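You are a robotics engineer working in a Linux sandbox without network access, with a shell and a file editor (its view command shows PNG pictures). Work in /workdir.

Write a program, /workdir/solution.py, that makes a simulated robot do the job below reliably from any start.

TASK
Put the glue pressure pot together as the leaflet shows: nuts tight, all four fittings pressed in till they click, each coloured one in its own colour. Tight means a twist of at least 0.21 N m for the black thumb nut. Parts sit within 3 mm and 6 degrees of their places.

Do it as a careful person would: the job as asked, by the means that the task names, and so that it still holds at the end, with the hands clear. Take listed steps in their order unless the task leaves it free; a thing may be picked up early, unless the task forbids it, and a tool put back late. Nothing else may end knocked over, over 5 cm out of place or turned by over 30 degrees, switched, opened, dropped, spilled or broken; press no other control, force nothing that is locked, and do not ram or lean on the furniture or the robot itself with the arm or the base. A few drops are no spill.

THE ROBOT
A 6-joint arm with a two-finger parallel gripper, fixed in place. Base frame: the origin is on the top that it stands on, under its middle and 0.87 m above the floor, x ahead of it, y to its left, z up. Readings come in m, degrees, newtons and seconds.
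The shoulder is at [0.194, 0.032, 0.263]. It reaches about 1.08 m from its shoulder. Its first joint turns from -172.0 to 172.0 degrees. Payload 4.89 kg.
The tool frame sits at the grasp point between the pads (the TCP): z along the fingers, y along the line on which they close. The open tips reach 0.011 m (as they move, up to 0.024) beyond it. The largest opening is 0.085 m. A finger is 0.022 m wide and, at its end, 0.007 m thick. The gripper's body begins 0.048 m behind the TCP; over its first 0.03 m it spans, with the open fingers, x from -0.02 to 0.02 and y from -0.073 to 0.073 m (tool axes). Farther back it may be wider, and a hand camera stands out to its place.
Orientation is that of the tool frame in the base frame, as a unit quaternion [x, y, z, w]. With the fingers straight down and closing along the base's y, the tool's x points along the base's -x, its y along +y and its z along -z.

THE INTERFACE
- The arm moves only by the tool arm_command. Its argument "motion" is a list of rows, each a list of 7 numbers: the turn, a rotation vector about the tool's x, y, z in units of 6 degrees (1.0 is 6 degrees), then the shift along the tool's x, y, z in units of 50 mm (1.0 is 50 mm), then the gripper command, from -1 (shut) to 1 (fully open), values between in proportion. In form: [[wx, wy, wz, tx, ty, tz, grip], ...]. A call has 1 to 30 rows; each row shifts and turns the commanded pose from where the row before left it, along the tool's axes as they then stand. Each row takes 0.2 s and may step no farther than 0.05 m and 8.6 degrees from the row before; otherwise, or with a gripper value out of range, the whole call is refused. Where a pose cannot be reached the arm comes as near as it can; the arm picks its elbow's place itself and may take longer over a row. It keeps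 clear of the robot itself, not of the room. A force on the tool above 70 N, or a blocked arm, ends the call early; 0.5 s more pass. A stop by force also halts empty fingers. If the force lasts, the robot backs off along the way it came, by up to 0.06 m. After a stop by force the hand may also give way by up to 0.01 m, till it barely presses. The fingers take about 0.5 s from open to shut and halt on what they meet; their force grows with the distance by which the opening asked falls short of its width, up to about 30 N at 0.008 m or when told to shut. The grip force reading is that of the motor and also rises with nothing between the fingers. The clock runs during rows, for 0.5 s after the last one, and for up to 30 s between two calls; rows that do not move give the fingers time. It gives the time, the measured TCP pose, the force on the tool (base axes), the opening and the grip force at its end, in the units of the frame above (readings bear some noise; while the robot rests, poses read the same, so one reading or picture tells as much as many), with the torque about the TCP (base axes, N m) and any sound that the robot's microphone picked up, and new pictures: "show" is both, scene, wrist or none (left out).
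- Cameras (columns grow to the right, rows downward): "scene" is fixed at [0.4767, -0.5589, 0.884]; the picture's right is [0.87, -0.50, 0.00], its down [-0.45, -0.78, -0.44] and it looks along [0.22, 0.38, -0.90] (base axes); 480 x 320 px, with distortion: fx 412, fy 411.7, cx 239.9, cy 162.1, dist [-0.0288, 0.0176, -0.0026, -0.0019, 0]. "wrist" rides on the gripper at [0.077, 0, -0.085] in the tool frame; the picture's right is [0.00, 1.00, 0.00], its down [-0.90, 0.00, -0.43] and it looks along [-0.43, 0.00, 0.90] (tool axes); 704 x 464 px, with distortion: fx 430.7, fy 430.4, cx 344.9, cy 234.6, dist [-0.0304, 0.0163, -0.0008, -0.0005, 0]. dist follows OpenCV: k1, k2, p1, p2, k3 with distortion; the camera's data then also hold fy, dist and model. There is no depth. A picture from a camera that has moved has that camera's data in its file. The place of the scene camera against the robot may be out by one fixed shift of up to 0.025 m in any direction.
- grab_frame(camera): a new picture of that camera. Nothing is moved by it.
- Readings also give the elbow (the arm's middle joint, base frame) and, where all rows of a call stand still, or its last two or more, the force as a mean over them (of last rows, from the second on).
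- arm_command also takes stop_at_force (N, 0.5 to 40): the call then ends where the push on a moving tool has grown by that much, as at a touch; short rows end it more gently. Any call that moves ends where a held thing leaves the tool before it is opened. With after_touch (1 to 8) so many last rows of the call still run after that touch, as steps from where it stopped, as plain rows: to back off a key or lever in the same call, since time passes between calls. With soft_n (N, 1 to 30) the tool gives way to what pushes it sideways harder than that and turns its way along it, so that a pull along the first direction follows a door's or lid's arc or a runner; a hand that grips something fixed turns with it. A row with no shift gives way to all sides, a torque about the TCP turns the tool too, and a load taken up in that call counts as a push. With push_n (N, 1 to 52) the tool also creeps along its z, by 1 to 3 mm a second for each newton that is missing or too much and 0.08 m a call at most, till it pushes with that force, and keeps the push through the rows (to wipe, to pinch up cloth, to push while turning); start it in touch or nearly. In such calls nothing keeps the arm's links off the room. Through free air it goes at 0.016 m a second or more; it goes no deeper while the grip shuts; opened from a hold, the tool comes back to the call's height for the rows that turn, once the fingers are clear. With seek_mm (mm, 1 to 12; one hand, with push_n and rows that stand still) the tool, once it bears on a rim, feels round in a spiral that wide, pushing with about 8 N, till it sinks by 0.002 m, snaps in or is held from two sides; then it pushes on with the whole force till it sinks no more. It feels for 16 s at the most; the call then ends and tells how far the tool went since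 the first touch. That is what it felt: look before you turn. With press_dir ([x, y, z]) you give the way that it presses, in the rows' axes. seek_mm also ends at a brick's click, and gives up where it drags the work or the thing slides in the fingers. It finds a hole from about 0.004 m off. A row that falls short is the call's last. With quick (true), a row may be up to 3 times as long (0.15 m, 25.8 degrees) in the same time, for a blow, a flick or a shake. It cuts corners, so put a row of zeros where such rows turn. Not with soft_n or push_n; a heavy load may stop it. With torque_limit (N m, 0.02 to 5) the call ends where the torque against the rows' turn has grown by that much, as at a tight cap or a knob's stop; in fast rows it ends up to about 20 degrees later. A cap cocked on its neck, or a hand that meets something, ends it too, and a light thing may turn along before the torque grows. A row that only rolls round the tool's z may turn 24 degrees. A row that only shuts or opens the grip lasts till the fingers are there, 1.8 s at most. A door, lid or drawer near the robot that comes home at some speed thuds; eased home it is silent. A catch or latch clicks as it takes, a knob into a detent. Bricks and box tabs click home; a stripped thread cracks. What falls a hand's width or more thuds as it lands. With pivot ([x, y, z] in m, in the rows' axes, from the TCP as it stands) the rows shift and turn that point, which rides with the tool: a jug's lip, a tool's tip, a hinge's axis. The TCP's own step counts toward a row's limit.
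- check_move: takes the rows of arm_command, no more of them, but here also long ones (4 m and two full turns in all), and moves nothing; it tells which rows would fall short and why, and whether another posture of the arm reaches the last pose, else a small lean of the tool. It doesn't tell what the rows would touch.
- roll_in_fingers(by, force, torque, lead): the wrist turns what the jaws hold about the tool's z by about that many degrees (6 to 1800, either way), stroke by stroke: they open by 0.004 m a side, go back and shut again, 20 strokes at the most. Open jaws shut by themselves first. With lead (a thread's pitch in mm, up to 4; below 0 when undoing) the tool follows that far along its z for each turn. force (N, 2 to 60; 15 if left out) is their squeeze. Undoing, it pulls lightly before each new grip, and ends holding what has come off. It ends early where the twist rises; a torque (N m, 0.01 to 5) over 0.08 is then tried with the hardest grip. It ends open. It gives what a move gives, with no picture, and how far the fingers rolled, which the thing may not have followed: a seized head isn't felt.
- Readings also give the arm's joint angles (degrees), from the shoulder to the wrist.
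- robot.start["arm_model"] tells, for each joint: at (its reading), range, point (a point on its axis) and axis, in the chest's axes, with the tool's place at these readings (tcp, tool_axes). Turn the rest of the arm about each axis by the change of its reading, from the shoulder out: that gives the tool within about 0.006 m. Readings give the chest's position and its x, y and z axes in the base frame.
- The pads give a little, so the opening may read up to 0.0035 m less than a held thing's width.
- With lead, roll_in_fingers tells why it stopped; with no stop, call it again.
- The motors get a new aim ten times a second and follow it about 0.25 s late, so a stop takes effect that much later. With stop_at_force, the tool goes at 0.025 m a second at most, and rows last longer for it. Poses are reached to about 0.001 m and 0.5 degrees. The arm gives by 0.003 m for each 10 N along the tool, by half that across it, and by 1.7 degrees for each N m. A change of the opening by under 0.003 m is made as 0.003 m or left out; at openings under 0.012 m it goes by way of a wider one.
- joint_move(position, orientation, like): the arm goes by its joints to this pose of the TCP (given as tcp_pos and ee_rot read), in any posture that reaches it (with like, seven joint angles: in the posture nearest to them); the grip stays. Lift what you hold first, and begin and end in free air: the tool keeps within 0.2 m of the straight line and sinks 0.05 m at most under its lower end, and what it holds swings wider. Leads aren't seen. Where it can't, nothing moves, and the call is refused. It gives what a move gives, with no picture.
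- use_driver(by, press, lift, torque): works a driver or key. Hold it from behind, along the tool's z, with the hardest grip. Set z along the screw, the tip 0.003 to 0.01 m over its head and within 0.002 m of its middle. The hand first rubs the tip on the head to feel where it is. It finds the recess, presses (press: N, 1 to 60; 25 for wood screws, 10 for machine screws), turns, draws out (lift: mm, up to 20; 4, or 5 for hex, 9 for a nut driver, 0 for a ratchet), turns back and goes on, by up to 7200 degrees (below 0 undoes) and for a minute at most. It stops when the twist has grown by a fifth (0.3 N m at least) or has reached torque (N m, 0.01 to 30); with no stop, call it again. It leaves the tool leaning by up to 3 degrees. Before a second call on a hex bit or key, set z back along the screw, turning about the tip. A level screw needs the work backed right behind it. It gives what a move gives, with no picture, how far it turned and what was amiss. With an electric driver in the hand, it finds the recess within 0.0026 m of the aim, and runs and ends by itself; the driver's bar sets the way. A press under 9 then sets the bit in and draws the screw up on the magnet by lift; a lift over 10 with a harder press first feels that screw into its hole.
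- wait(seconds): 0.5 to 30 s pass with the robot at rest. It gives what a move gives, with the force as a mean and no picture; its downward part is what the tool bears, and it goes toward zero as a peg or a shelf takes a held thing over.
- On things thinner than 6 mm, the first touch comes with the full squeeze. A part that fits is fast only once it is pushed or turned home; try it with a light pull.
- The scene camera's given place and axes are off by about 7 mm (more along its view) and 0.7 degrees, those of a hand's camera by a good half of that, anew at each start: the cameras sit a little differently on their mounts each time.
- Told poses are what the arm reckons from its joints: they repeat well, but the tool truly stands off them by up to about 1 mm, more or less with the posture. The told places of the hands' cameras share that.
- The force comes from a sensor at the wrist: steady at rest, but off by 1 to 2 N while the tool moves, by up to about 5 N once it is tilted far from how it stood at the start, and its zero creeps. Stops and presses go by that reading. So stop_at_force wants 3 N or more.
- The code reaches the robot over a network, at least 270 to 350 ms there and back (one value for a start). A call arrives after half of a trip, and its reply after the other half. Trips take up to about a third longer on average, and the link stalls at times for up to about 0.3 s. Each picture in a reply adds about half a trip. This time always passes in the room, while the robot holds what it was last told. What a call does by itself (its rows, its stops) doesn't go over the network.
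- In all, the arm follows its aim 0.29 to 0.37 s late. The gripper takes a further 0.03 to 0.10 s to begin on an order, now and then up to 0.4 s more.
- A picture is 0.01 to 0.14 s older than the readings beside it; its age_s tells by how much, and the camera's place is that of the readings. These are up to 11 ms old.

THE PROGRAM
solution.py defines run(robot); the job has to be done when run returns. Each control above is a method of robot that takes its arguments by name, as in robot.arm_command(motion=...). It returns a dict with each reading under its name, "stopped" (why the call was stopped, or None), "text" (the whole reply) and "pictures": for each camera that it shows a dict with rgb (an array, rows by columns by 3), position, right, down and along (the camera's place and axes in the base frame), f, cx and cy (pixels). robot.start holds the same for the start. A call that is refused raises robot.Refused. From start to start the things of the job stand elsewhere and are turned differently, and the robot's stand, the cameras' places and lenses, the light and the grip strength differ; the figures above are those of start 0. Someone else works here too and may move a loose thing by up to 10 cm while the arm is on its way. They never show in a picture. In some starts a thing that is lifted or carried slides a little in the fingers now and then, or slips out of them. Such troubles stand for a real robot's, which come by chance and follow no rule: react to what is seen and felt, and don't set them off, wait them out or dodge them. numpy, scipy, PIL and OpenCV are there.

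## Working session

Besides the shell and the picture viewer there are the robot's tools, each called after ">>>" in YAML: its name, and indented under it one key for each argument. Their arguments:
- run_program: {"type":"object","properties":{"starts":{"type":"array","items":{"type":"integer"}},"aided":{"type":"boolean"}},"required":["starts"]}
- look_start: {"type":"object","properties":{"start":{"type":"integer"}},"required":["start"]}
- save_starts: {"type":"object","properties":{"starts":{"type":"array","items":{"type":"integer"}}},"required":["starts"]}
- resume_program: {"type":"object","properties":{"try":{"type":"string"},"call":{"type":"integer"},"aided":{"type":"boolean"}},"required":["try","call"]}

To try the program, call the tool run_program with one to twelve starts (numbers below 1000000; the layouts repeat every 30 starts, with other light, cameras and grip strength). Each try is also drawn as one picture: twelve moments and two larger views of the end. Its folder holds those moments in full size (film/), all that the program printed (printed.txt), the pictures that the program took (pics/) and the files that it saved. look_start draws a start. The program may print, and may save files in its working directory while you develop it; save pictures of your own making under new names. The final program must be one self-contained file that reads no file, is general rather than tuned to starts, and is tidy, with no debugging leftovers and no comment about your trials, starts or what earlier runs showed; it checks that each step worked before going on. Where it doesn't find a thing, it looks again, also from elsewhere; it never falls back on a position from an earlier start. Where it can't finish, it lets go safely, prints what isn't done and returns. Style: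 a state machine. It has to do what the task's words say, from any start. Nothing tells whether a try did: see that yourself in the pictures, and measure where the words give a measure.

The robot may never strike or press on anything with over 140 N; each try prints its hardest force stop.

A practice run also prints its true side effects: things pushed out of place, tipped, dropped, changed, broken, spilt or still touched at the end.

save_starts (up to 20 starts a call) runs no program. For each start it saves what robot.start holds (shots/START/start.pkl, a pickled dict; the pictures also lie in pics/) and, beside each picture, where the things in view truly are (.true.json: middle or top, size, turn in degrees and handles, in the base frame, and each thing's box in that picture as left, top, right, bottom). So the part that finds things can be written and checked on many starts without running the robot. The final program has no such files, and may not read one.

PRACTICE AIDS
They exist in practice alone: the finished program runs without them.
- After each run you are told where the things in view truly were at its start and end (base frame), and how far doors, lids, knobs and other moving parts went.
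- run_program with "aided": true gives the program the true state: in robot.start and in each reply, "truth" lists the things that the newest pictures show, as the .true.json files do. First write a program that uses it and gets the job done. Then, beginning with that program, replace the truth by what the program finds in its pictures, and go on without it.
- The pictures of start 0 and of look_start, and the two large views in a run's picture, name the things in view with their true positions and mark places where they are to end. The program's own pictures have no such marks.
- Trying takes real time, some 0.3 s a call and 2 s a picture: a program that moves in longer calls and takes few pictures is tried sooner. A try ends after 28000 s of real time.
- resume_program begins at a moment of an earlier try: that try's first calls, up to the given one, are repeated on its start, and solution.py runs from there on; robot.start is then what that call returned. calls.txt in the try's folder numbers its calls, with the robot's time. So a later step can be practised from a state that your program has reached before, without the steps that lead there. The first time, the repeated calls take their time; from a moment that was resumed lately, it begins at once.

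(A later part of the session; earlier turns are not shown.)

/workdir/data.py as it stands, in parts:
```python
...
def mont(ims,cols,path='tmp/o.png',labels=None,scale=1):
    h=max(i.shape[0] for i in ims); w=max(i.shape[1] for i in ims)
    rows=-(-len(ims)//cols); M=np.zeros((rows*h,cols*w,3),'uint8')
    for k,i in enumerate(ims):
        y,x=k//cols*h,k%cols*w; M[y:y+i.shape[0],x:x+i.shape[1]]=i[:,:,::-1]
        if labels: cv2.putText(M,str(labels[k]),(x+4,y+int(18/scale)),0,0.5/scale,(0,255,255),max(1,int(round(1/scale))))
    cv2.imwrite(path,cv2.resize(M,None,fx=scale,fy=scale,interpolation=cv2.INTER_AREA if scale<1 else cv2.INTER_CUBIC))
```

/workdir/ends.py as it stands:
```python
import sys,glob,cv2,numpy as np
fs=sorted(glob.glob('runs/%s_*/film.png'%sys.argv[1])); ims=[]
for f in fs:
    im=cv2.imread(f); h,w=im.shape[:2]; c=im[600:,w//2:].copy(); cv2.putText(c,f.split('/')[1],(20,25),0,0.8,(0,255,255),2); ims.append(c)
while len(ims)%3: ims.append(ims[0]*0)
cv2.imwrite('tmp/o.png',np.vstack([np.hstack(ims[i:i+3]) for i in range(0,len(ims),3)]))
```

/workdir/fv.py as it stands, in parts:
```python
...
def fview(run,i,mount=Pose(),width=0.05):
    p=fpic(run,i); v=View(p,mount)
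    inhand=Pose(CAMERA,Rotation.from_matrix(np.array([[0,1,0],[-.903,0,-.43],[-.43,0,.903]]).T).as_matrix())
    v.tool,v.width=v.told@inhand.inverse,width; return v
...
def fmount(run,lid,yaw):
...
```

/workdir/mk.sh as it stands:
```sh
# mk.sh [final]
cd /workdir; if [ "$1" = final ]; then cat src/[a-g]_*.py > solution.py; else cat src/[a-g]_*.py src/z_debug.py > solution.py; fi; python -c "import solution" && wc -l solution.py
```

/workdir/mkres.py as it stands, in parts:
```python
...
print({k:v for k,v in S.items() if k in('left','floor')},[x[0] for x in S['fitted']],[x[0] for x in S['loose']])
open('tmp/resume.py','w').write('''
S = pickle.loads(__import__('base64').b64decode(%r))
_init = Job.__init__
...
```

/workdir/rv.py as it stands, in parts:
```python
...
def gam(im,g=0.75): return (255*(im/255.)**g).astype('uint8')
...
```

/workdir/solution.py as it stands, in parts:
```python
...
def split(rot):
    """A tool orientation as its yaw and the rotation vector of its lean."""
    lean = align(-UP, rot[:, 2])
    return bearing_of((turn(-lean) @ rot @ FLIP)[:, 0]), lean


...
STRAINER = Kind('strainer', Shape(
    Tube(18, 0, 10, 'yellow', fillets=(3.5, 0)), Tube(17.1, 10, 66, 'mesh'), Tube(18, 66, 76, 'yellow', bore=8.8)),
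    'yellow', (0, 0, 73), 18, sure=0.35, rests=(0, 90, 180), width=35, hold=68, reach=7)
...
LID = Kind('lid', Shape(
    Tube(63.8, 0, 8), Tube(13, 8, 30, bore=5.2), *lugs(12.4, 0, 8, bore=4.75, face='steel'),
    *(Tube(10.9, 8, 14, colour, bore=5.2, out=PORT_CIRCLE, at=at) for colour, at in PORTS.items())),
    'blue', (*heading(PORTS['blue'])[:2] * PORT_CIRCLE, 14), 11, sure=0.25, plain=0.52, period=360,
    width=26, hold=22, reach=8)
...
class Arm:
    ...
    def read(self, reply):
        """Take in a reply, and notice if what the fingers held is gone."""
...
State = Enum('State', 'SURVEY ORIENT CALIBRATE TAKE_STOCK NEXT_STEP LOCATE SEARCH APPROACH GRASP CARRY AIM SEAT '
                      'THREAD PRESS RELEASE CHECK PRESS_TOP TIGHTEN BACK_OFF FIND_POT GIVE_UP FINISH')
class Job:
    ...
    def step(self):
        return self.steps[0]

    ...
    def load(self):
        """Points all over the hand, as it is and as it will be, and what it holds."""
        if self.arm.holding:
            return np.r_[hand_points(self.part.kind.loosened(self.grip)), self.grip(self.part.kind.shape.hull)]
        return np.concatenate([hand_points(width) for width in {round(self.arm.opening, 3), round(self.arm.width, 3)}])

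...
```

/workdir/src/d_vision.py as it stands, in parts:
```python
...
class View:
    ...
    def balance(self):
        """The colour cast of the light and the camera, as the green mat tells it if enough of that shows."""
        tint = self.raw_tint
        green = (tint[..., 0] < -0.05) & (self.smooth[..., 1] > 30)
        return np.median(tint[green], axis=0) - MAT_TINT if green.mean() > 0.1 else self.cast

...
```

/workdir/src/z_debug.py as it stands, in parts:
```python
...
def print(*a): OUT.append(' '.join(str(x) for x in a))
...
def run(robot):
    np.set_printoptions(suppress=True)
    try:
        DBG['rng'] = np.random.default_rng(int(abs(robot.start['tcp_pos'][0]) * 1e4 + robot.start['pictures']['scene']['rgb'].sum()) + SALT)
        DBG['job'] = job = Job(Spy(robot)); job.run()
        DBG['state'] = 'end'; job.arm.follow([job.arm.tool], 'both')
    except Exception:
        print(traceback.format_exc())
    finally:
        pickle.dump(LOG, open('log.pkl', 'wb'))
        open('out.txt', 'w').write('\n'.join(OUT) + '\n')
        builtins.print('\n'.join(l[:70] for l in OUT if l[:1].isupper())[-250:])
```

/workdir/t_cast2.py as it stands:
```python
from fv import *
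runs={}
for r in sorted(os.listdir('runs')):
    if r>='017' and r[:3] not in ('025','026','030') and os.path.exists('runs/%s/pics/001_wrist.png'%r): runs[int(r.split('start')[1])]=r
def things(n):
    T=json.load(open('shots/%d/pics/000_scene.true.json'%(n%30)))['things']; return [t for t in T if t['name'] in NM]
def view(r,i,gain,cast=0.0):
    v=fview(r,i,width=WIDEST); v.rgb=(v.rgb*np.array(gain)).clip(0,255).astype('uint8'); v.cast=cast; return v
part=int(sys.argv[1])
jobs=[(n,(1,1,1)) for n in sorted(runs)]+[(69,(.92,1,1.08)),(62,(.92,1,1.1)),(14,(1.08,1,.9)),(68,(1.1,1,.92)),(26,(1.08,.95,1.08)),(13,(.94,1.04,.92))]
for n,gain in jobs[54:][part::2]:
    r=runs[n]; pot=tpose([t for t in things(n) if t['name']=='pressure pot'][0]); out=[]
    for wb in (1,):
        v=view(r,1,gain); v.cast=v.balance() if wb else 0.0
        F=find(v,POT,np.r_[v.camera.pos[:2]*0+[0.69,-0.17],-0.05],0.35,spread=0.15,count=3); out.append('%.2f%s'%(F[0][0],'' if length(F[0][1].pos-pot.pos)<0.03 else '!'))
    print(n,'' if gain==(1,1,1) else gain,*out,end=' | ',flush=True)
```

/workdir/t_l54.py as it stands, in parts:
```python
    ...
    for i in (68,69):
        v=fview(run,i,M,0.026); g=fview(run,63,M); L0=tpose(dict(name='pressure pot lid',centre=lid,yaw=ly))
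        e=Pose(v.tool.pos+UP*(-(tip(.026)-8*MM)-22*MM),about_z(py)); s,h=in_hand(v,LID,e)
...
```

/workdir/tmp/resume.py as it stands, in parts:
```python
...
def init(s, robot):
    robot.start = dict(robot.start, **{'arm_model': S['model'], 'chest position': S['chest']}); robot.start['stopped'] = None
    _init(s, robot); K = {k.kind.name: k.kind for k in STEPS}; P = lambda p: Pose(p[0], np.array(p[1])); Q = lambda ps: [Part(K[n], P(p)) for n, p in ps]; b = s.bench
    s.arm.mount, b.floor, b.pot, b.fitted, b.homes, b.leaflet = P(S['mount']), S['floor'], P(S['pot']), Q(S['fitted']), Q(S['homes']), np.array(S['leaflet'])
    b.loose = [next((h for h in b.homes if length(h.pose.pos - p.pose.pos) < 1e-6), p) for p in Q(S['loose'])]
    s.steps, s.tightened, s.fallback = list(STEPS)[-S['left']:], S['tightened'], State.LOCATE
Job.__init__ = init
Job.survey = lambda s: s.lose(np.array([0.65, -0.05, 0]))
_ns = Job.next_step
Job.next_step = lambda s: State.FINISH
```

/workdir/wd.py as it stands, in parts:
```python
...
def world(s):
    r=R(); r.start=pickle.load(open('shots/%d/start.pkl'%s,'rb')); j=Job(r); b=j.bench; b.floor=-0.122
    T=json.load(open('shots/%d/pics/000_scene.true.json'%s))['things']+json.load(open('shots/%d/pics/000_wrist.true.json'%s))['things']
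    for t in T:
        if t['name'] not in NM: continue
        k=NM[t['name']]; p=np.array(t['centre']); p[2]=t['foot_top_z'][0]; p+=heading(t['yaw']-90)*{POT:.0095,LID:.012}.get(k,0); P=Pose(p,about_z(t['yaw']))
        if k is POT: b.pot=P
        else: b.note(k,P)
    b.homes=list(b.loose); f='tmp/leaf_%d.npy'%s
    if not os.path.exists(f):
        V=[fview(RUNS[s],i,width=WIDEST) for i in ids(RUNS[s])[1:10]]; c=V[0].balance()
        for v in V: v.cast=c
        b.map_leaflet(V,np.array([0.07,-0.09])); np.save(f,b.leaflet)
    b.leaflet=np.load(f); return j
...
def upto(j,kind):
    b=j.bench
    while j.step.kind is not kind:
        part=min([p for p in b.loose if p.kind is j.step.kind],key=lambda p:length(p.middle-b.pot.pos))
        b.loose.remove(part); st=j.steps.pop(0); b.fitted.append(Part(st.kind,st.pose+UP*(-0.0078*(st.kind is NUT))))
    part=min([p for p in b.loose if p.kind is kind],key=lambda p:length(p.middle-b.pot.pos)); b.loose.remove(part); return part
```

```bash
cd /workdir && export OMP_NUM_THREADS=1 OPENBLAS_NUM_THREADS=1; pgrep -fa "python t_" ; sed -i 's/^for n,gain in jobs\[part::2\]:/for n,gain in jobs[54:][part::2]:/; s/for wb in (0,1):/for wb in (1,):/' t_cast2.py; (timeout 300 python t_cast2.py 0 > tmp/f2.txt 2>&1 &); timeout 300 python t_cast2.py 1; sleep 8; echo; cat tmp/f2.txt; echo; tail -2 tmp/f1.txt; diff -r bak/src_031 src
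```

```text
67  0.68 | 69  0.65 | 71  0.58 | 62 (0.92, 1, 1.1) 0.68 | 68 (1.1, 1, 0.92) 0.53 | 13 (0.94, 1.04, 0.92) 0.64 | 
66  0.67 | 68  0.55 | 70  0.61 | 69 (0.92, 1, 1.08) 0.56 | 14 (1.08, 1, 0.9) 0.60 | 26 (1.08, 0.95, 1.08) 0.71 | 
7:valve beds 11 44s
    t180:21 t91:1 t91:1 t91:X(r130 a78) t91:1 t91:X(r153 a89) t180:21 t180:21 75s
diff -r bak/src_031/d_vision.py src/d_vision.py
2a3,5
> MAT_TINT = np.array([-0.26, -0.17], np.float32)
> 
> 
10c13
<     def __init__(self, picture, mount=Pose(), tool=None, width=None):
---
>     def __init__(self, picture, mount=Pose(), tool=None, width=None, cast=0.0):
19c22
<         self.tool, self.width = tool, width
---
>         self.tool, self.width, self.cast = tool, width, cast
37,38c40,41
<     @cached_property
<     def tint(self):
---
>     @property
>     def raw_tint(self):
41a45,54
> 
>     @cached_property
>     def tint(self):
>         return self.raw_tint - self.cast
> 
>     def balance(self):
>         """The colour cast of the light and the camera, as the green mat tells it if enough of that shows."""
>         tint = self.raw_tint
>         green = (tint[..., 0] < -0.05) & (self.smooth[..., 1] > 30)
>         return np.median(tint[green], axis=0) - MAT_TINT if green.mean() > 0.1 else self.cast
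diff -r bak/src_031/e_arm.py src/e_arm.py
70c70,71
<         self.robot, self.kinematics, self.mount = robot, Kinematics(robot.start), Pose()
---
>         self.robot, self.kinematics = robot, Kinematics(robot.start)
>         self.mount, self.cast = Pose(), 0.0     # how the camera is off in its place and in its colours
107c108,109
<                 return View(self.reply['pictures']['wrist'], self.mount, self.tool, self.width) if look else None
---
>                 picture = self.reply['pictures']['wrist'] if look else None
>                 return picture and View(picture, self.mount, self.tool, self.width, self.cast)
diff -r bak/src_031/f_bench.py src/f_bench.py
186c186
<     for spin in range(0, 360, 360 if kind is LID else 15):
---
>     for spin in range(0, 360, 360 if kind is LID or berth.tilt else 15):
189c189
<         yield (4 * (berth.tilt - kind.rests[1]) + 0.4 * abs(wrap(spin)) if berth.tilt else 40 * askew,
---
>         yield (4 * (berth.tilt - kind.rests[1]) if berth.tilt else 40 * askew,
232c232
<     def grasp(self, part, berths, shunned, ledges):
---
>     def grasp(self, part, berths, shunned=(), ledges=()):
259a260,271
> 
>     def beds(self, part, spots, berths):
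>         """The spots and yaws to lay a part down with, so that it can be taken from there to one of the berths."""
>         def will_do(spot, yaw):
>             rot = about_z(yaw) @ turn([0, part.kind.rests[1] * DEG, 0])
>             part.pose = Pose(spot - Part(part.kind, Pose(rot=rot)).foot, rot)
>             return self.grasp(part, berths) is not None
> 
>         present, yaws = part.pose, range(0, 360, 30)
>         good = [(spot, [yaw for yaw in yaws if will_do(spot, yaw)]) for spot in spots]
>         part.pose = present
>         return [Pose(spot, about_z(yaw + 15)) for spot, some in good for yaw in some if (yaw + 30) % 360 in some]
diff -r bak/src_031/g_job.py src/g_job.py
47a48
>         self.beds = []                  # poses to lay it down in, if it can't be stood up from where it lies
132,133c133,134
<     def berths(self):
<         """Where the part may go, in turn: to its seat, to stand on a free spot, or to lie on a roomy one."""
---
>     def berths(self, stage):
>         """Where the part may go: to its seat (stage 0), to stand on a free spot (1), or to lie on a roomy one (2)."""
135,140c136,145
<         entry, drop = (kind.holder.height / MM, 3) if kind.holder else (0, 10)
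<         roomy = [home.pose.pos for home in homes if home.kind in (LID, GASKET) or home.kind is kind is STRAINER]
<         return ([Berth(self.bench.pot @ self.step.pose, self.step.entry, self.step.drop, final=True)],
<                 [Berth(home.pose, entry, drop) for home in homes if home.kind.holder is kind.holder],
<                 [Berth(Pose(spot, about_z(self.arm.kinematics.bearing(spot) + 180)), 0, 10, tilt)
<                  for spot in roomy if max(kind.rests) > 80 for tilt in range(kind.rests[1], 181, 8)])
---
>         if stage == 0:
>             return [Berth(self.bench.pot @ self.step.pose, self.step.entry, self.step.drop, final=True)]
>         if stage == 1:
>             entry, drop = (kind.holder.height / MM, 3) if kind.holder else (0, 10)
>             return [Berth(home.pose, entry, drop) for home in homes if home.kind.holder is kind.holder]
>         if not self.beds and max(kind.rests) > 80:
>             roomy = (STRAINER, GASKET) if kind is STRAINER else (LID, GASKET)
>             self.beds = self.planner.beds(self.part, [home.pose.pos for home in homes if home.kind in roomy],
>                                           self.berths(1))
>         return [Berth(bed, 0, 10, tilt) for bed in self.beds for tilt in range(kind.rests[1], 181, 8)]
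144,146c149,151
<         for self.stage, berths in list(enumerate(self.berths()))[self.stage:]:
<             placing = self.planner.placing(self.part.kind, self.grip, berths, self.goal or self.arm.tool,
<                                            steady=0.3 if self.goal else 0.02)
---
>         for self.stage in range(self.stage, 3):
>             placing = self.planner.placing(self.part.kind, self.grip, self.berths(self.stage),
>                                            self.goal or self.arm.tool, steady=0.3 if self.goal else 0.02)
212a218
>             view.cast = self.arm.cast = view.balance()
291c297,298
<         self.setbacks, self.shunned, self.leads, self.part, self.arm.clicked = 0, [], None, None, False
---
>         self.setbacks, self.arm.clicked = 0, False
>         self.shunned, self.beds, self.leads, self.part = [], [], None, None
345c352,353
<         for self.stage, berths in list(enumerate(self.berths()))[part.pose.tilt > 8:]:
---
>         for self.stage in range(int(part.pose.tilt > 8), 3):
>             berths = self.berths(self.stage)
```

```bash
cd /workdir && export OMP_NUM_THREADS=1 OPENBLAS_NUM_THREADS=1 && sed -n '20,32p' runs/032_start71/calls.txt; cat runs/032_start71/pics/041_wrist.json | tr -d '\n ' | cut -c1-600; echo; cat > mkres2.py <<'E'
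# resume hook for a final run, from the offline world of its layout
from wd import *
import base64
RUN,n=sys.argv[1],int(sys.argv[2]); j=world(n); b=j.bench; lid=[h for h in b.homes if h.kind is LID][0]
t=[t for t in json.load(open('shots/%d/pics/000_scene.true.json'%n))['things'] if t['name']=='pressure pot lid'][0]
M=fmount(RUN,t['centre'],t['yaw']); cast=fview(RUN,1).balance(); upto(j,STRAINER)
P=lambda p:(p.pos.tolist(),p.rot.tolist()); Q=lambda ps:[(p.kind.name,P(p.pose)) for p in ps]; st=j.robot.start
S=dict(model=st['arm_model'],chest=list(st['chest position']),mount=P(M),floor=float(b.floor),pot=P(b.pot),fitted=[],loose=Q(b.loose),homes=Q(b.homes),leaflet=b.leaflet.round(3).tolist(),left=len(j.steps),tightened=False,cast=cast.tolist())
print(S['mount'][0],S['cast'],st['chest position'],len(b.loose))
src=open('tmp/resume.py').read().split('\n')
src[1]="S = pickle.loads(__import__('base64').b64decode(%r))"%base64.b64encode(pickle.dumps(S,2)).decode()
txt='\n'.join(src).replace("Job.__init__ = init","    s.arm.cast = np.array(S['cast'], 'f4')\nJob.__init__ = init").replace('[0.65, -0.05, 0]','[0.75, -0.25, 0]').replace("lambda s: State.FINISH","lambda s: State.FINISH if s.step.kind is LID else _ns(s)")
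open('tmp/resume2.py','w').write(txt)
E
python mkres2.py 032_start71 11 && sh mk.sh && cat tmp/resume2.py >> solution.py && sed -i "s/ + robot.start\['pictures'\]\['scene'\]\['rgb'\].sum())/)/" solution.py && python -c "import solution" && tail -5 solution.py; python - <<'E'
import pickle,json
for n in (11,):
    s=pickle.load(open('/workdir/shots/%d/start.pkl'%n,'rb')); print(s['tcp_pos'],s['pictures']['wrist']['position'],s['pictures']['scene']['position'])
for c in ('wrist','scene'): print(json.load(open('/workdir/runs/032_start71/pics/000_%s.json'%c))['position'])
E
```

```text
20 165.7 s arm_command
21 168.3 s arm_command
22 170.5 s arm_command
23 172.4 s arm_command
24 175.9 s arm_command
25 177.8 s arm_command
26 179.2 s arm_command
27 183.1 s arm_command
28 186.2 s arm_command
29 195.5 s arm_command
30 202.9 s arm_command
31 208.1 s arm_command
32 212.3 s arm_command
{"position":[0.6175,-0.2126,0.3496],"right":[0.3617,0.9323,-0.0039],"down":[0.9163,-0.3547,0.1857],"along":[0.1717,-0.0706,-0.9826],"f":430.7,"cx":344.9,"cy":234.6,"fy":430.4,"dist":[-0.0304,0.0163,-0.0008,-0.0005,0],"model":"radial","age_s":0.087}

5 views
[-0.0020504051984673055, -0.002424148702034281, -0.0012086910849770174] [-0.01564478874206543, 0.02051202952861786] [0.0001, 0.0, 0.2631] 12
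1922 solution.py
    s.arm.cast = np.array(S['cast'], 'f4')
Job.__init__ = init
Job.survey = lambda s: s.lose(np.array([0.75, -0.25, 0]))
_ns = Job.next_step
Job.next_step = lambda s: State.FINISH if s.step.kind is LID else _ns(s)
[0.6098, 0.1966, 0.2162] [0.5331 0.1966 0.301 ] [ 0.3952 -0.4386  0.904 ]
[0.312, -0.2211, 0.2447]
[0.5925, -0.5336, 0.8949]
```

>>> resume_program:
  try: "032_start71"
  call: 27
  aided: true

```text
start 71: the program ran to its end; ended at 500 s after 62 calls; force stops 0; side effects: none; picture: runs/033_start71/film.png
truly, at the start (base frame, m): pressure pot middle [0.693, -0.233, -0.061], turned -22.0 degrees; glue strainer middle [0.858, -0.342, -0.084], turned -43.0 degrees; lid gasket middle [0.987, -0.401, -0.118], turned -43.0 degrees; pressure pot lid middle [0.53, 0.026, -0.107], turned -41.0 degrees; thick washer middle [0.581, -0.119, -0.118], turned -41.0 degrees; thick washer middle [0.621, -0.072, -0.118], turned -41.0 degrees; thick washer middle [0.661, -0.025, -0.118], turned -41.0 degrees; black thumb nut middle [0.396, -0.046, -0.113], turned -41.0 degrees; black thumb nut middle [0.447, -0.09, -0.113], turned -41.0 degrees; black thumb nut middle [0.499, -0.134, -0.113], turned -41.0 degrees; blue air regulator middle [0.803, -0.407, -0.089], turned -43.0 degrees; black pressure gauge middle [0.866, -0.465, -0.097], turned -43.0 degrees; red safety valve middle [0.928, -0.523, -0.095], turned -43.0 degrees; brass riser pipe middle [0.916, -0.28, -0.068], turned -43.0 degrees; lid board middle [0.526, -0.032, -0.126], turned -41.0 degrees
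truly, at the end (base frame, m): pressure pot middle [0.693, -0.233, -0.061], turned -22.0 degrees; glue strainer middle [0.69, -0.241, -0.078], turned -5.0 degrees; lid gasket middle [0.69, -0.241, -0.021], turned 13.0 degrees; pressure pot lid middle [0.53, 0.026, -0.107], turned -41.0 degrees; thick washer middle [0.581, -0.119, -0.118], turned -41.0 degrees; thick washer middle [0.621, -0.072, -0.118], turned -41.0 degrees; thick washer middle [0.661, -0.025, -0.118], turned -41.0 degrees; black thumb nut middle [0.396, -0.046, -0.113], turned -41.0 degrees; black thumb nut middle [0.447, -0.09, -0.113], turned -41.0 degrees; black thumb nut middle [0.499, -0.134, -0.113], turned -41.0 degrees; blue air regulator middle [0.803, -0.407, -0.089], turned -43.0 degrees; black pressure gauge middle [0.866, -0.465, -0.097], turned -43.0 degrees; red safety valve middle [0.928, -0.523, -0.095], turned -43.0 degrees; brass riser pipe middle [0.916, -0.28, -0.068], turned -43.0 degrees; fittings board middle [0.924, -0.403, -0.111], turned -43.0 degrees; pressure pot leaflet middle [0.929, 0.019, 0.003], turned -40.0 degrees
RELEASE: the strainer has been put down, to be taken anew
RELEASE: the strainer has been put down, to be taken anew
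Not done: fit the lid, fit the washer, fit the washer, fit the washer,
```

```bash
cd /workdir && export OMP_NUM_THREADS=1 OPENBLAS_NUM_THREADS=1; cut -c1-185 runs/033_start71/out.txt; python - <<'E'
from rv import *
L=load('033_start71'); I=[i for i,e in enumerate(L) if e['tag'] in ('approach','aim','check') and 'wrist' in e['reply']['pictures']][:12]
data.mont([gam(data.pic(L[i])['rgb']) for i in I],4,labels=['%d %s'%(i,L[i]['tag']) for i in I],scale=0.5)
E
```

```text
search    strainer #1 t186 c1.9  [ 0.841 -0.192 -0.108] err [-1.7 -0.8  4.6] tilt 92/91 yaw 92
locate    strainer #6 t216 c32.4 r0.59 [ 0.843 -0.192 -0.113] err [-0.3 -0.7 -0. ] tilt 91/91 yaw 93
approach  strainer #7 t251 c43.8 s0.56 [ 0.843 -0.192 -0.113] err [-0.1 -0.6  0.1] tilt 91/91 yaw 93 stage 2 yaw -163 lean 0
grasp     strainer #10 t258 c0.0  w 33.1 grip 38
aim       strainer #12 t266 c0.9 h0.64 h0.55 held err [-0.6  0.  -0.4] tilt 90/89 yaw 87 | pot err [ 0.   0.  -0.8] tilt 0/0 yaw 0 | yaw -135 lean 3
seat      strainer #13 t268 c0.0  at [ 0.2 -0.6 -1.5] F [1.0, -0.9, 1.2]
RELEASE: the strainer has been put down, to be taken anew
find_pot  strainer #16 t278 c0.3  err [-0.2  0.5 -1.1] tilt 0/0 yaw -0 leaflet 457
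locate    strainer #20 t296 c45.0 r0.61 [ 0.858 -0.342 -0.105] err [ 0.4 -0.4  0.1] tilt 91/91 yaw 93
approach  strainer #21 t330 c1.6 s0.72 [ 0.859 -0.342 -0.105] err [ 0.8 -0.4  0.2] tilt 91/91 yaw 93 stage 1 yaw 49 lean 38
grasp     strainer #24 t338 c0.0  w 33.1 grip 38
aim       strainer #27 t351 c0.9 h0.73 h0.70 held err [ 0.6 -0.7 -0.2] tilt 0/0 yaw 13 | pot err [-0.2  0.5 -1.1] tilt 0/0 yaw -0 | yaw -169 lean 54
seat      strainer #28 t354 c0.0  at [ 1.  -0.2 -0.3] F [1.0, -0.9, 2.7]
RELEASE: the strainer has been put down, to be taken anew
find_pot  strainer #32 t366 c0.4  err [-0.3  0.4 -1.3] tilt 0/0 yaw -0 leaflet 457
locate    strainer #36 t384 c26.3 r0.73 [ 0.858 -0.342 -0.084] err [ 0.5 -0.3 -0.1] tilt 0/0 yaw 13
approach  strainer #37 t416 c0.5 s0.68 [ 0.859 -0.343 -0.085] err [ 0.7 -0.6 -0.5] tilt 0/0 yaw 13 stage 0 yaw -20 lean 0
grasp     strainer #40 t423 c0.0  w 35.2 grip 38
aim       strainer #42 t432 c1.0 h0.76 s0.66 s0.66 h0.68 s0.54 s0.54 held err [-0.2 -0.5 -0.3] tilt 0/0 yaw 12 | pot err [ 0.4  0.3 -1.6] tilt 0/0 yaw -0 | yaw -15 lean 0
seat      strainer #43 t435 c0.0  at [0.7 0.1 1. ] F [1.1, -0.6, 1.0]
check     strainer #46 t442 c0.2 s0.63 s0.63 s0.70 miss [-0.8 -0.1  0.3] err [-1.4 -0.2 -0.4] tilt 0/0 yaw 13
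locate    gasket   #48 t452 c0.7 r0.86 [ 0.987 -0.402 -0.119] err [ 0.3 -0.6 -0.6] tilt 0/0 yaw -0
approach  gasket   #49 t460 c2.7 s0.79 [ 0.988 -0.402 -0.119] err [ 0.7 -0.9 -0.5] tilt 0/0 yaw -0 stage 0 yaw -50 lean 24
grasp     gasket   #52 t466 c0.0  w 7.2 grip 38
aim       gasket   #55 t482 c10.3 h0.79 s0.58 s0.58 h0.79 s0.52 s0.52 h0.79 s0.52 s0.53 held err [ 0.3 -0.1 -0.4] tilt 0/0 yaw -5 | pot err [ 0.7  0.4 -1.5] tilt 0/0 yaw -0 | yaw 3 lean
seat      gasket   #56 t488 c0.0  at [0.1 0.4 4.2] F [0.1, -0.8, 1.6]
check     gasket   #59 t495 c0.2 s0.65 s0.65 s0.80 miss [0.3 0.3 0.3] err [-0.3 -0.5 -0.2] tilt 0/0 yaw -5
Not done: fit the lid, fit the washer, fit the washer, fit the washer, fit the thumb nut, fit the thumb nut, fit the thumb nut, fit the riser pipe, fit the blue regulator, fit the black
finish    lid      #61 t498 c0.0  
```

View /workdir/tmp/o.png

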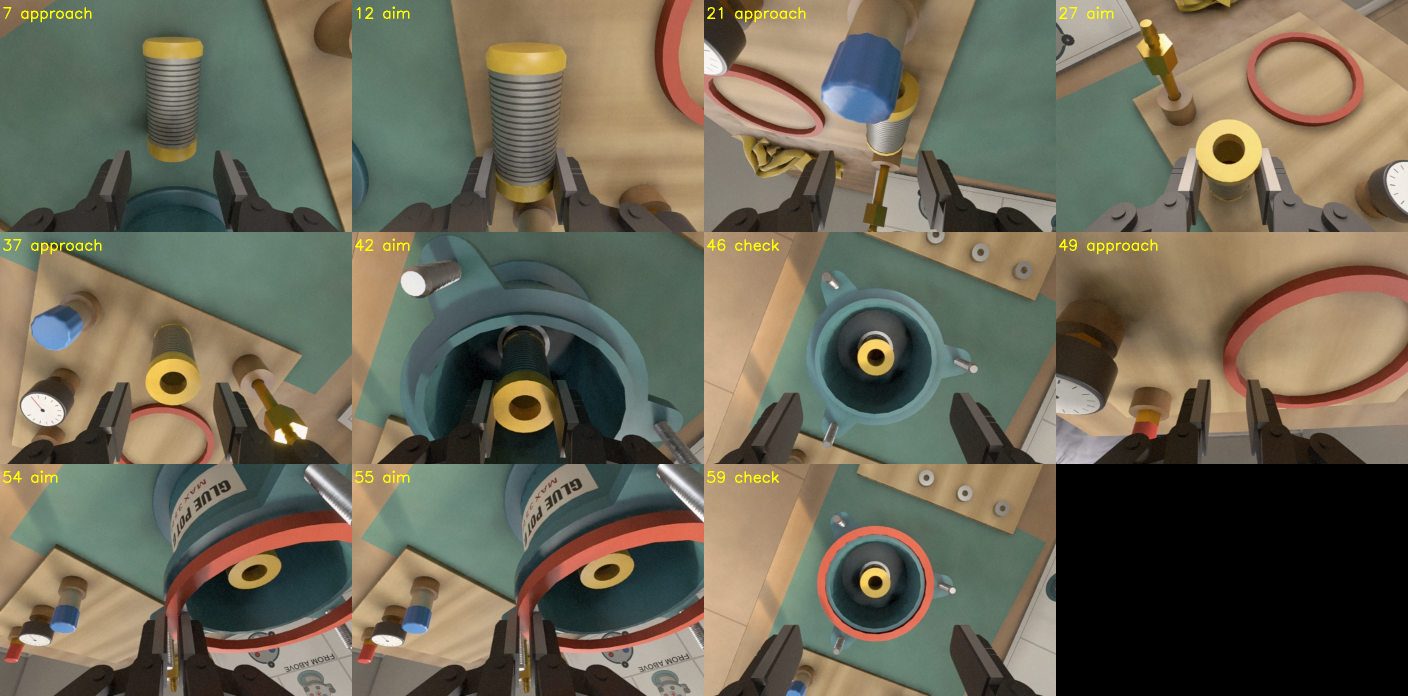

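```bash
cd /workdir && sh mk.sh final && awk 'length>120' src/[a-g]_*.py; wc -l solution.py; cp -r src bak/src_034; cp solution.py bak/solution_034.py; tail -30 solution.py; cat mk.sh; python -c "import ast;ast.parse(open('solution.py').read())"
```

```text
1816 solution.py
1816 solution.py
        """See where the pot stands, for it may have been pushed; then take the step up again."""
        base = self.bench.base
        for view in self.sweep(base.middle):
            with suppress(Setback):
                self.track(view)
                return self.fallback
            for rating, pose in find(view, base.kind, base.foot, 0.2, count=3)[:1]:
                if rating > base.kind.sure:
                    self.bench.move_base(base.pose.spun(wrap(pose.yaw - base.pose.yaw, base.kind.period))
                                         + (pose.pos - base.pose.pos) * [1, 1, 0])
                    self.track(self.look(self.bench.base.middle, 0, 0.28, -10))
                    return self.fallback
        raise Setback('the pot is nowhere to be seen')

    def give_up(self):
        """Put what is in the fingers back where it came from."""
        if self.arm.holding:
            self.go(self.origin + UP * 45 * MM)
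            self.arm.feel(self.origin + UP * -10 * MM, 4)
            self.arm.let_go(self.part.kind.loosened(self.grip))
        return State.FINISH

    def finish(self):
        self.rise()
        self.arm.follow([self.arm.tool + UP * 0.08])
        return self.report()


def run(robot):
    Job(robot).run()
# mk.sh [final]
cd /workdir; if [ "$1" = final ]; then cat src/[a-g]_*.py > solution.py; else cat src/[a-g]_*.py src/z_debug.py > solution.py; fi; python -c "import solution" && wc -l solution.py
```

>>> run_program:
  starts: [72,73,74,75,76,77]

```text
start 72: the program ran to its end; ended at 1444 s after 249 calls; force stops 0; side effects: none; picture: runs/034_start72/film.png
truly, at the start (base frame, m): pressure pot middle [0.749, -0.207, -0.061], turned -34.0 degrees; glue strainer middle [0.854, -0.348, -0.084], turned -45.0 degrees; lid gasket middle [0.982, -0.411, -0.118], turned -45.0 degrees; pressure pot lid middle [0.539, 0.031, -0.107], turned -39.0 degrees; thick washer middle [0.592, -0.113, -0.118], turned -39.0 degrees; thick washer middle [0.632, -0.065, -0.118], turned -39.0 degrees; thick washer middle [0.671, -0.018, -0.118], turned -39.0 degrees; black thumb nut middle [0.406, -0.044, -0.113], turned -39.0 degrees; black thumb nut middle [0.458, -0.087, -0.113], turned -39.0 degrees; black thumb nut middle [0.511, -0.131, -0.113], turned -39.0 degrees; blue air regulator middle [0.798, -0.411, -0.089], turned -45.0 degrees; black pressure gauge middle [0.858, -0.471, -0.097], turned -45.0 degrees; red safety valve middle [0.918, -0.532, -0.095], turned -45.0 degrees; brass riser pipe middle [0.914, -0.288, -0.068], turned -45.0 degrees; lid board middle [0.536, -0.028, -0.126], turned -39.0 degrees
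truly, at the end (base frame, m): pressure pot middle [0.748, -0.207, -0.061], turned -34.0 degrees; lid gasket middle [0.743, -0.214, -0.021], turned 13.0 degrees; pressure pot lid middle [0.75, -0.205, -0.002], turned -34.0 degrees; black thumb nut middle [0.776, -0.283, 0.007], turned -4.0 degrees; black thumb nut middle [0.667, -0.209, 0.007], turned -2.0 degrees; black thumb nut middle [0.785, -0.151, 0.007], turned 14.0 degrees; blue air regulator middle [0.726, -0.179, 0.014], turned -33.0 degrees; black pressure gauge middle [0.721, -0.248, 0.006], turned -35.0 degrees; red safety valve middle [0.783, -0.217, 0.008], turned -31.0 degrees; brass riser pipe middle [0.743, -0.215, -0.005], turned -34.0 degrees; pressure pot leaflet middle [0.879, 0.043, 0.003], turned -37.0 degrees; fittings board middle [0.918, -0.411, -0.111], turned -45.0 degrees; lid board middle [0.536, -0.028, -0.126], turned -39.0 degrees
APPROACH: the washer is not where it was
The pressure pot is put together.

start 73: the program ran to its end; ended at 1380 s after 233 calls; force stops 0; side effects: none; picture: runs/034_start73/film.png
truly, at the start (base frame, m): pressure pot middle [0.721, -0.252, -0.061], turned -48.0 degrees; glue strainer middle [0.854, -0.348, -0.084], turned -45.0 degrees; lid gasket middle [0.982, -0.411, -0.118], turned -45.0 degrees; pressure pot lid middle [0.545, 0.027, -0.107], turned -42.0 degrees; thick washer middle [0.593, -0.119, -0.118], turned -42.0 degrees; thick washer middle [0.634, -0.073, -0.118], turned -42.0 degrees; thick washer middle [0.675, -0.026, -0.118], turned -42.0 degrees; black thumb nut middle [0.409, -0.042, -0.113], turned -42.0 degrees; black thumb nut middle [0.46, -0.087, -0.113], turned -42.0 degrees; black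 thumb nut middle [0.511, -0.133, -0.113], turned -42.0 degrees; blue air regulator middle [0.798, -0.411, -0.089], turned -45.0 degrees; black pressure gauge middle [0.858, -0.471, -0.097], turned -45.0 degrees; red safety valve middle [0.918, -0.532, -0.095], turned -45.0 degrees; brass riser pipe middle [0.914, -0.288, -0.068], turned -45.0 degrees; lid board middle [0.54, -0.031, -0.126], turned -42.0 degrees
truly, at the end (base frame, m): pressure pot middle [0.72, -0.252, -0.061], turned -48.0 degrees; pressure pot lid middle [0.722, -0.25, -0.002], turned -48.0 degrees; black thumb nut middle [0.729, -0.332, 0.007], turned -20.0 degrees; black thumb nut middle [0.641, -0.235, 0.007], turned -19.0 degrees; black thumb nut middle [0.769, -0.207, 0.007], turned -3.0 degrees; blue air regulator middle [0.705, -0.219, 0.014], turned -77.0 degrees; black pressure gauge middle [0.684, -0.285, 0.006], turned -47.0 degrees; red safety valve middle [0.751, -0.27, 0.008], turned -47.0 degrees; brass riser pipe middle [0.713, -0.258, -0.005], turned -48.0 degrees; fittings board middle [0.918, -0.411, -0.111], turned -45.0 degrees; pressure pot leaflet middle [0.937, 0.029, 0.003], turned -58.0 degrees
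The pressure pot is put together.

start 74: the program ran to its end; ended at 1398 s after 245 calls; force stops 0; side effects: none; picture: runs/034_start74/film.png
truly, at the start (base frame, m): pressure pot middle [0.758, -0.217, -0.061], turned -64.0 degrees; glue strainer middle [0.854, -0.348, -0.084], turned -45.0 degrees; lid gasket middle [0.982, -0.411, -0.118], turned -45.0 degrees; pressure pot lid middle [0.544, 0.029, -0.107], turned -45.0 degrees; thick washer middle [0.584, -0.12, -0.118], turned -45.0 degrees; thick washer middle [0.628, -0.076, -0.118], turned -45.0 degrees; thick washer middle [0.672, -0.032, -0.118], turned -45.0 degrees; black thumb nut middle [0.405, -0.033, -0.113], turned -45.0 degrees; black thumb nut middle [0.453, -0.081, -0.113], turned -45.0 degrees; black thumb nut middle [0.501, -0.129, -0.113], turned -45.0 degrees; blue air regulator middle [0.798, -0.411, -0.089], turned -45.0 degrees; black pressure gauge middle [0.858, -0.471, -0.097], turned -45.0 degrees; red safety valve middle [0.918, -0.532, -0.095], turned -45.0 degrees; brass riser pipe middle [0.914, -0.288, -0.068], turned -45.0 degrees; lid board middle [0.536, -0.03, -0.126], turned -45.0 degrees
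truly, at the end (base frame, m): pressure pot middle [0.758, -0.217, -0.061], turned -65.0 degrees; pressure pot lid middle [0.761, -0.216, -0.002], turned -65.0 degrees; black thumb nut middle [0.743, -0.297, 0.007], turned -7.0 degrees; black thumb nut middle [0.687, -0.178, 0.007], turned -4.0 degrees; black thumb nut middle [0.818, -0.189, 0.007], turned -9.0 degrees; blue air regulator middle [0.753, -0.181, 0.014], turned -65.0 degrees; black pressure gauge middle [0.714, -0.238, 0.006], turned -67.0 degrees; red safety valve middle [0.783, -0.244, 0.008], turned -64.0 degrees; brass riser pipe middle [0.75, -0.221, -0.005], turned -64.0 degrees; pressure pot leaflet middle [0.943, -0.005, 0.003], turned -41.0 degrees; fittings board middle [0.918, -0.411, -0.111], turned -45.0 degrees
CARRY: the part slipped out of the fingers
The pressure pot is put together.

start 75: the program ran to its end; ended at 1364 s after 239 calls; force stops 0; side effects: none; picture: runs/034_start75/film.png
truly, at the start (base frame, m): pressure pot middle [0.705, -0.227, -0.061], turned -55.0 degrees; glue strainer middle [0.853, -0.351, -0.084], turned -40.0 degrees; lid gasket middle [0.985, -0.405, -0.118], turned -40.0 degrees; pressure pot lid middle [0.541, 0.035, -0.107], turned -45.0 degrees; thick washer middle [0.58, -0.114, -0.118], turned -45.0 degrees; thick washer middle [0.624, -0.07, -0.118], turned -45.0 degrees; thick washer middle [0.668, -0.026, -0.118], turned -45.0 degrees; black thumb nut middle [0.401, -0.027, -0.113], turned -45.0 degrees; black thumb nut middle [0.45, -0.075, -0.113], turned -45.0 degrees; black thumb nut middle [0.498, -0.123, -0.113], turned -45.0 degrees; blue air regulator middle [0.801, -0.419, -0.089], turned -40.0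 degrees; black pressure gauge middle [0.866, -0.474, -0.097], turned -40.0 degrees; red safety valve middle [0.931, -0.53, -0.095], turned -40.0 degrees; brass riser pipe middle [0.908, -0.287, -0.068], turned -40.0 degrees; lid board middle [0.532, -0.023, -0.126], turned -45.0 degrees
truly, at the end (base frame, m): pressure pot middle [0.704, -0.226, -0.061], turned -54.0 degrees; lid gasket middle [0.697, -0.231, -0.021], turned -111.0 degrees; pressure pot lid middle [0.706, -0.224, -0.002], turned -54.0 degrees; thick washer middle [0.627, -0.2, -0.005], turned -39.0 degrees; thick washer middle [0.704, -0.307, -0.005], turned -38.0 degrees; black thumb nut middle [0.704, -0.307, 0.007], turned -26.0 degrees; black thumb nut middle [0.627, -0.2, 0.007], turned -32.0 degrees; black thumb nut middle [0.758, -0.187, 0.007], turned -1.0 degrees; blue air regulator middle [0.692, -0.191, 0.014], turned -54.0 degrees; black pressure gauge middle [0.664, -0.255, 0.006], turned -52.0 degrees; red safety valve middle [0.733, -0.247, 0.008], turned -56.0 degrees; brass riser pipe middle [0.696, -0.231, -0.005], turned -54.0 degrees; pressure pot leaflet middle [0.892, 0.003, 0.003], turned -44.0 degrees; fittings board middle [0.921, -0.41, -0.111], turned -40.0 degrees; lid board middle [0.532, -0.023, -0.126], turned -45.0 degrees
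The pressure pot is put together.

start 76: the program ran to its end; ended at 1390 s after 248 calls; force stops 0; side effects: none; picture: runs/034_start76/film.png
truly, at the start (base frame, m): pressure pot middle [0.724, -0.218, -0.061], turned -41.0 degrees; glue strainer middle [0.833, -0.374, -0.084], turned -45.0 degrees; lid gasket middle [0.961, -0.436, -0.118], turned -45.0 degrees; pressure pot lid middle [0.544, 0.029, -0.107], turned -45.0 degrees; thick washer middle [0.584, -0.12, -0.118], turned -45.0 degrees; thick washer middle [0.628, -0.076, -0.118], turned -45.0 degrees; thick washer middle [0.672, -0.032, -0.118], turned -45.0 degrees; black thumb nut middle [0.405, -0.033, -0.113], turned -45.0 degrees; black thumb nut middle [0.453, -0.081, -0.113], turned -45.0 degrees; black thumb nut middle [0.501, -0.129, -0.113], turned -45.0 degrees; blue air regulator middle [0.777, -0.438, -0.089], turned -45.0 degrees; black pressure gauge middle [0.838, -0.497, -0.097], turned -45.0 degrees; red safety valve middle [0.898, -0.557, -0.095], turned -45.0 degrees; brass riser pipe middle [0.893, -0.313, -0.068], turned -45.0 degrees; lid board middle [0.536, -0.03, -0.126], turned -45.0 degrees; pressure pot leaflet middle [0.909, -0.004, 0.003], turned -49.0 degrees
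truly, at the end (base frame, m): pressure pot middle [0.723, -0.218, -0.061], turned -41.0 degrees; lid gasket middle [0.717, -0.226, -0.021], turned 9.0 degrees; pressure pot lid middle [0.725, -0.215, -0.002], turned -41.0 degrees; black thumb nut middle [0.741, -0.297, 0.007], turned -20.0 degrees; black thumb nut middle [0.642, -0.21, 0.007], turned -14.0 degrees; black thumb nut middle [0.767, -0.168, 0.007], turned -15.0 degrees; blue air regulator middle [0.704, -0.187, 0.014], turned -41.0 degrees; black pressure gauge middle [0.691, -0.255, 0.006], turned -46.0 degrees; red safety valve middle [0.756, -0.232, 0.008], turned -43.0 degrees; brass riser pipe middle [0.717, -0.225, -0.005], turned -41.0 degrees; pressure pot leaflet middle [0.909, -0.004, 0.003], turned -49.0 degrees; fittings board middle [0.897, -0.437, -0.111], turned -45.0 degrees; lid board middle [0.536, -0.03, -0.126], turned -45.0 degrees
CARRY: the part slipped out of the fingers
The pressure pot is put together.

start 77: the program ran to its end; ended at 1402 s after 237 calls; force stops 0; side effects: none; picture: runs/034_start77/film.png
truly, at the start (base frame, m): pressure pot middle [0.73, -0.27, -0.061], turned -39.0 degrees; glue strainer middle [0.854, -0.348, -0.084], turned -45.0 degrees; lid gasket middle [0.982, -0.411, -0.118], turned -45.0 degrees; pressure pot lid middle [0.544, 0.029, -0.107], turned -45.0 degrees; thick washer middle [0.584, -0.12, -0.118], turned -45.0 degrees; thick washer middle [0.628, -0.076, -0.118], turned -45.0 degrees; thick washer middle [0.672, -0.032, -0.118], turned -45.0 degrees; black thumb nut middle [0.405, -0.033, -0.113], turned -45.0 degrees; black thumb nut middle [0.453, -0.081, -0.113], turned -45.0 degrees; black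 thumb nut middle [0.501, -0.129, -0.113], turned -45.0 degrees; blue air regulator middle [0.798, -0.411, -0.089], turned -45.0 degrees; black pressure gauge middle [0.858, -0.471, -0.097], turned -45.0 degrees; red safety valve middle [0.918, -0.532, -0.095], turned -45.0 degrees; brass riser pipe middle [0.914, -0.288, -0.068], turned -45.0 degrees; lid board middle [0.536, -0.03, -0.126], turned -45.0 degrees
truly, at the end (base frame, m): pressure pot middle [0.729, -0.27, -0.061], turned -38.0 degrees; pressure pot lid middle [0.73, -0.268, -0.002], turned -38.0 degrees; black thumb nut middle [0.752, -0.347, 0.007], turned -18.0 degrees; black thumb nut middle [0.648, -0.266, 0.007], turned -20.0 degrees; black thumb nut middle [0.77, -0.217, 0.007], turned -25.0 degrees; blue air regulator middle [0.708, -0.24, 0.014], turned -68.0 degrees; black pressure gauge middle [0.698, -0.309, 0.006], turned -36.0 degrees; red safety valve middle [0.762, -0.283, 0.008], turned -39.0 degrees; brass riser pipe middle [0.723, -0.277, -0.005], turned -39.0 degrees; fittings board middle [0.918, -0.411, -0.111], turned -45.0 degrees; pressure pot leaflet middle [0.915, 0.007, 0.003], turned -33.0 degrees
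The pressure pot is put together.
```

```bash
cd /workdir && python ends.py 034; grep -n -i "regulator" src/[a-g]_*.py
```

```text
src/c_shapes.py:215:REGULATOR = Kind('blue regulator', Shape(
src/g_job.py:23:           for kind, colour in ((REGULATOR, 'blue'), (GAUGE, 'dark'), (VALVE, 'red'))))
src/g_job.py:24:FITTINGS = (RISER, REGULATOR, GAUGE, VALVE)
```

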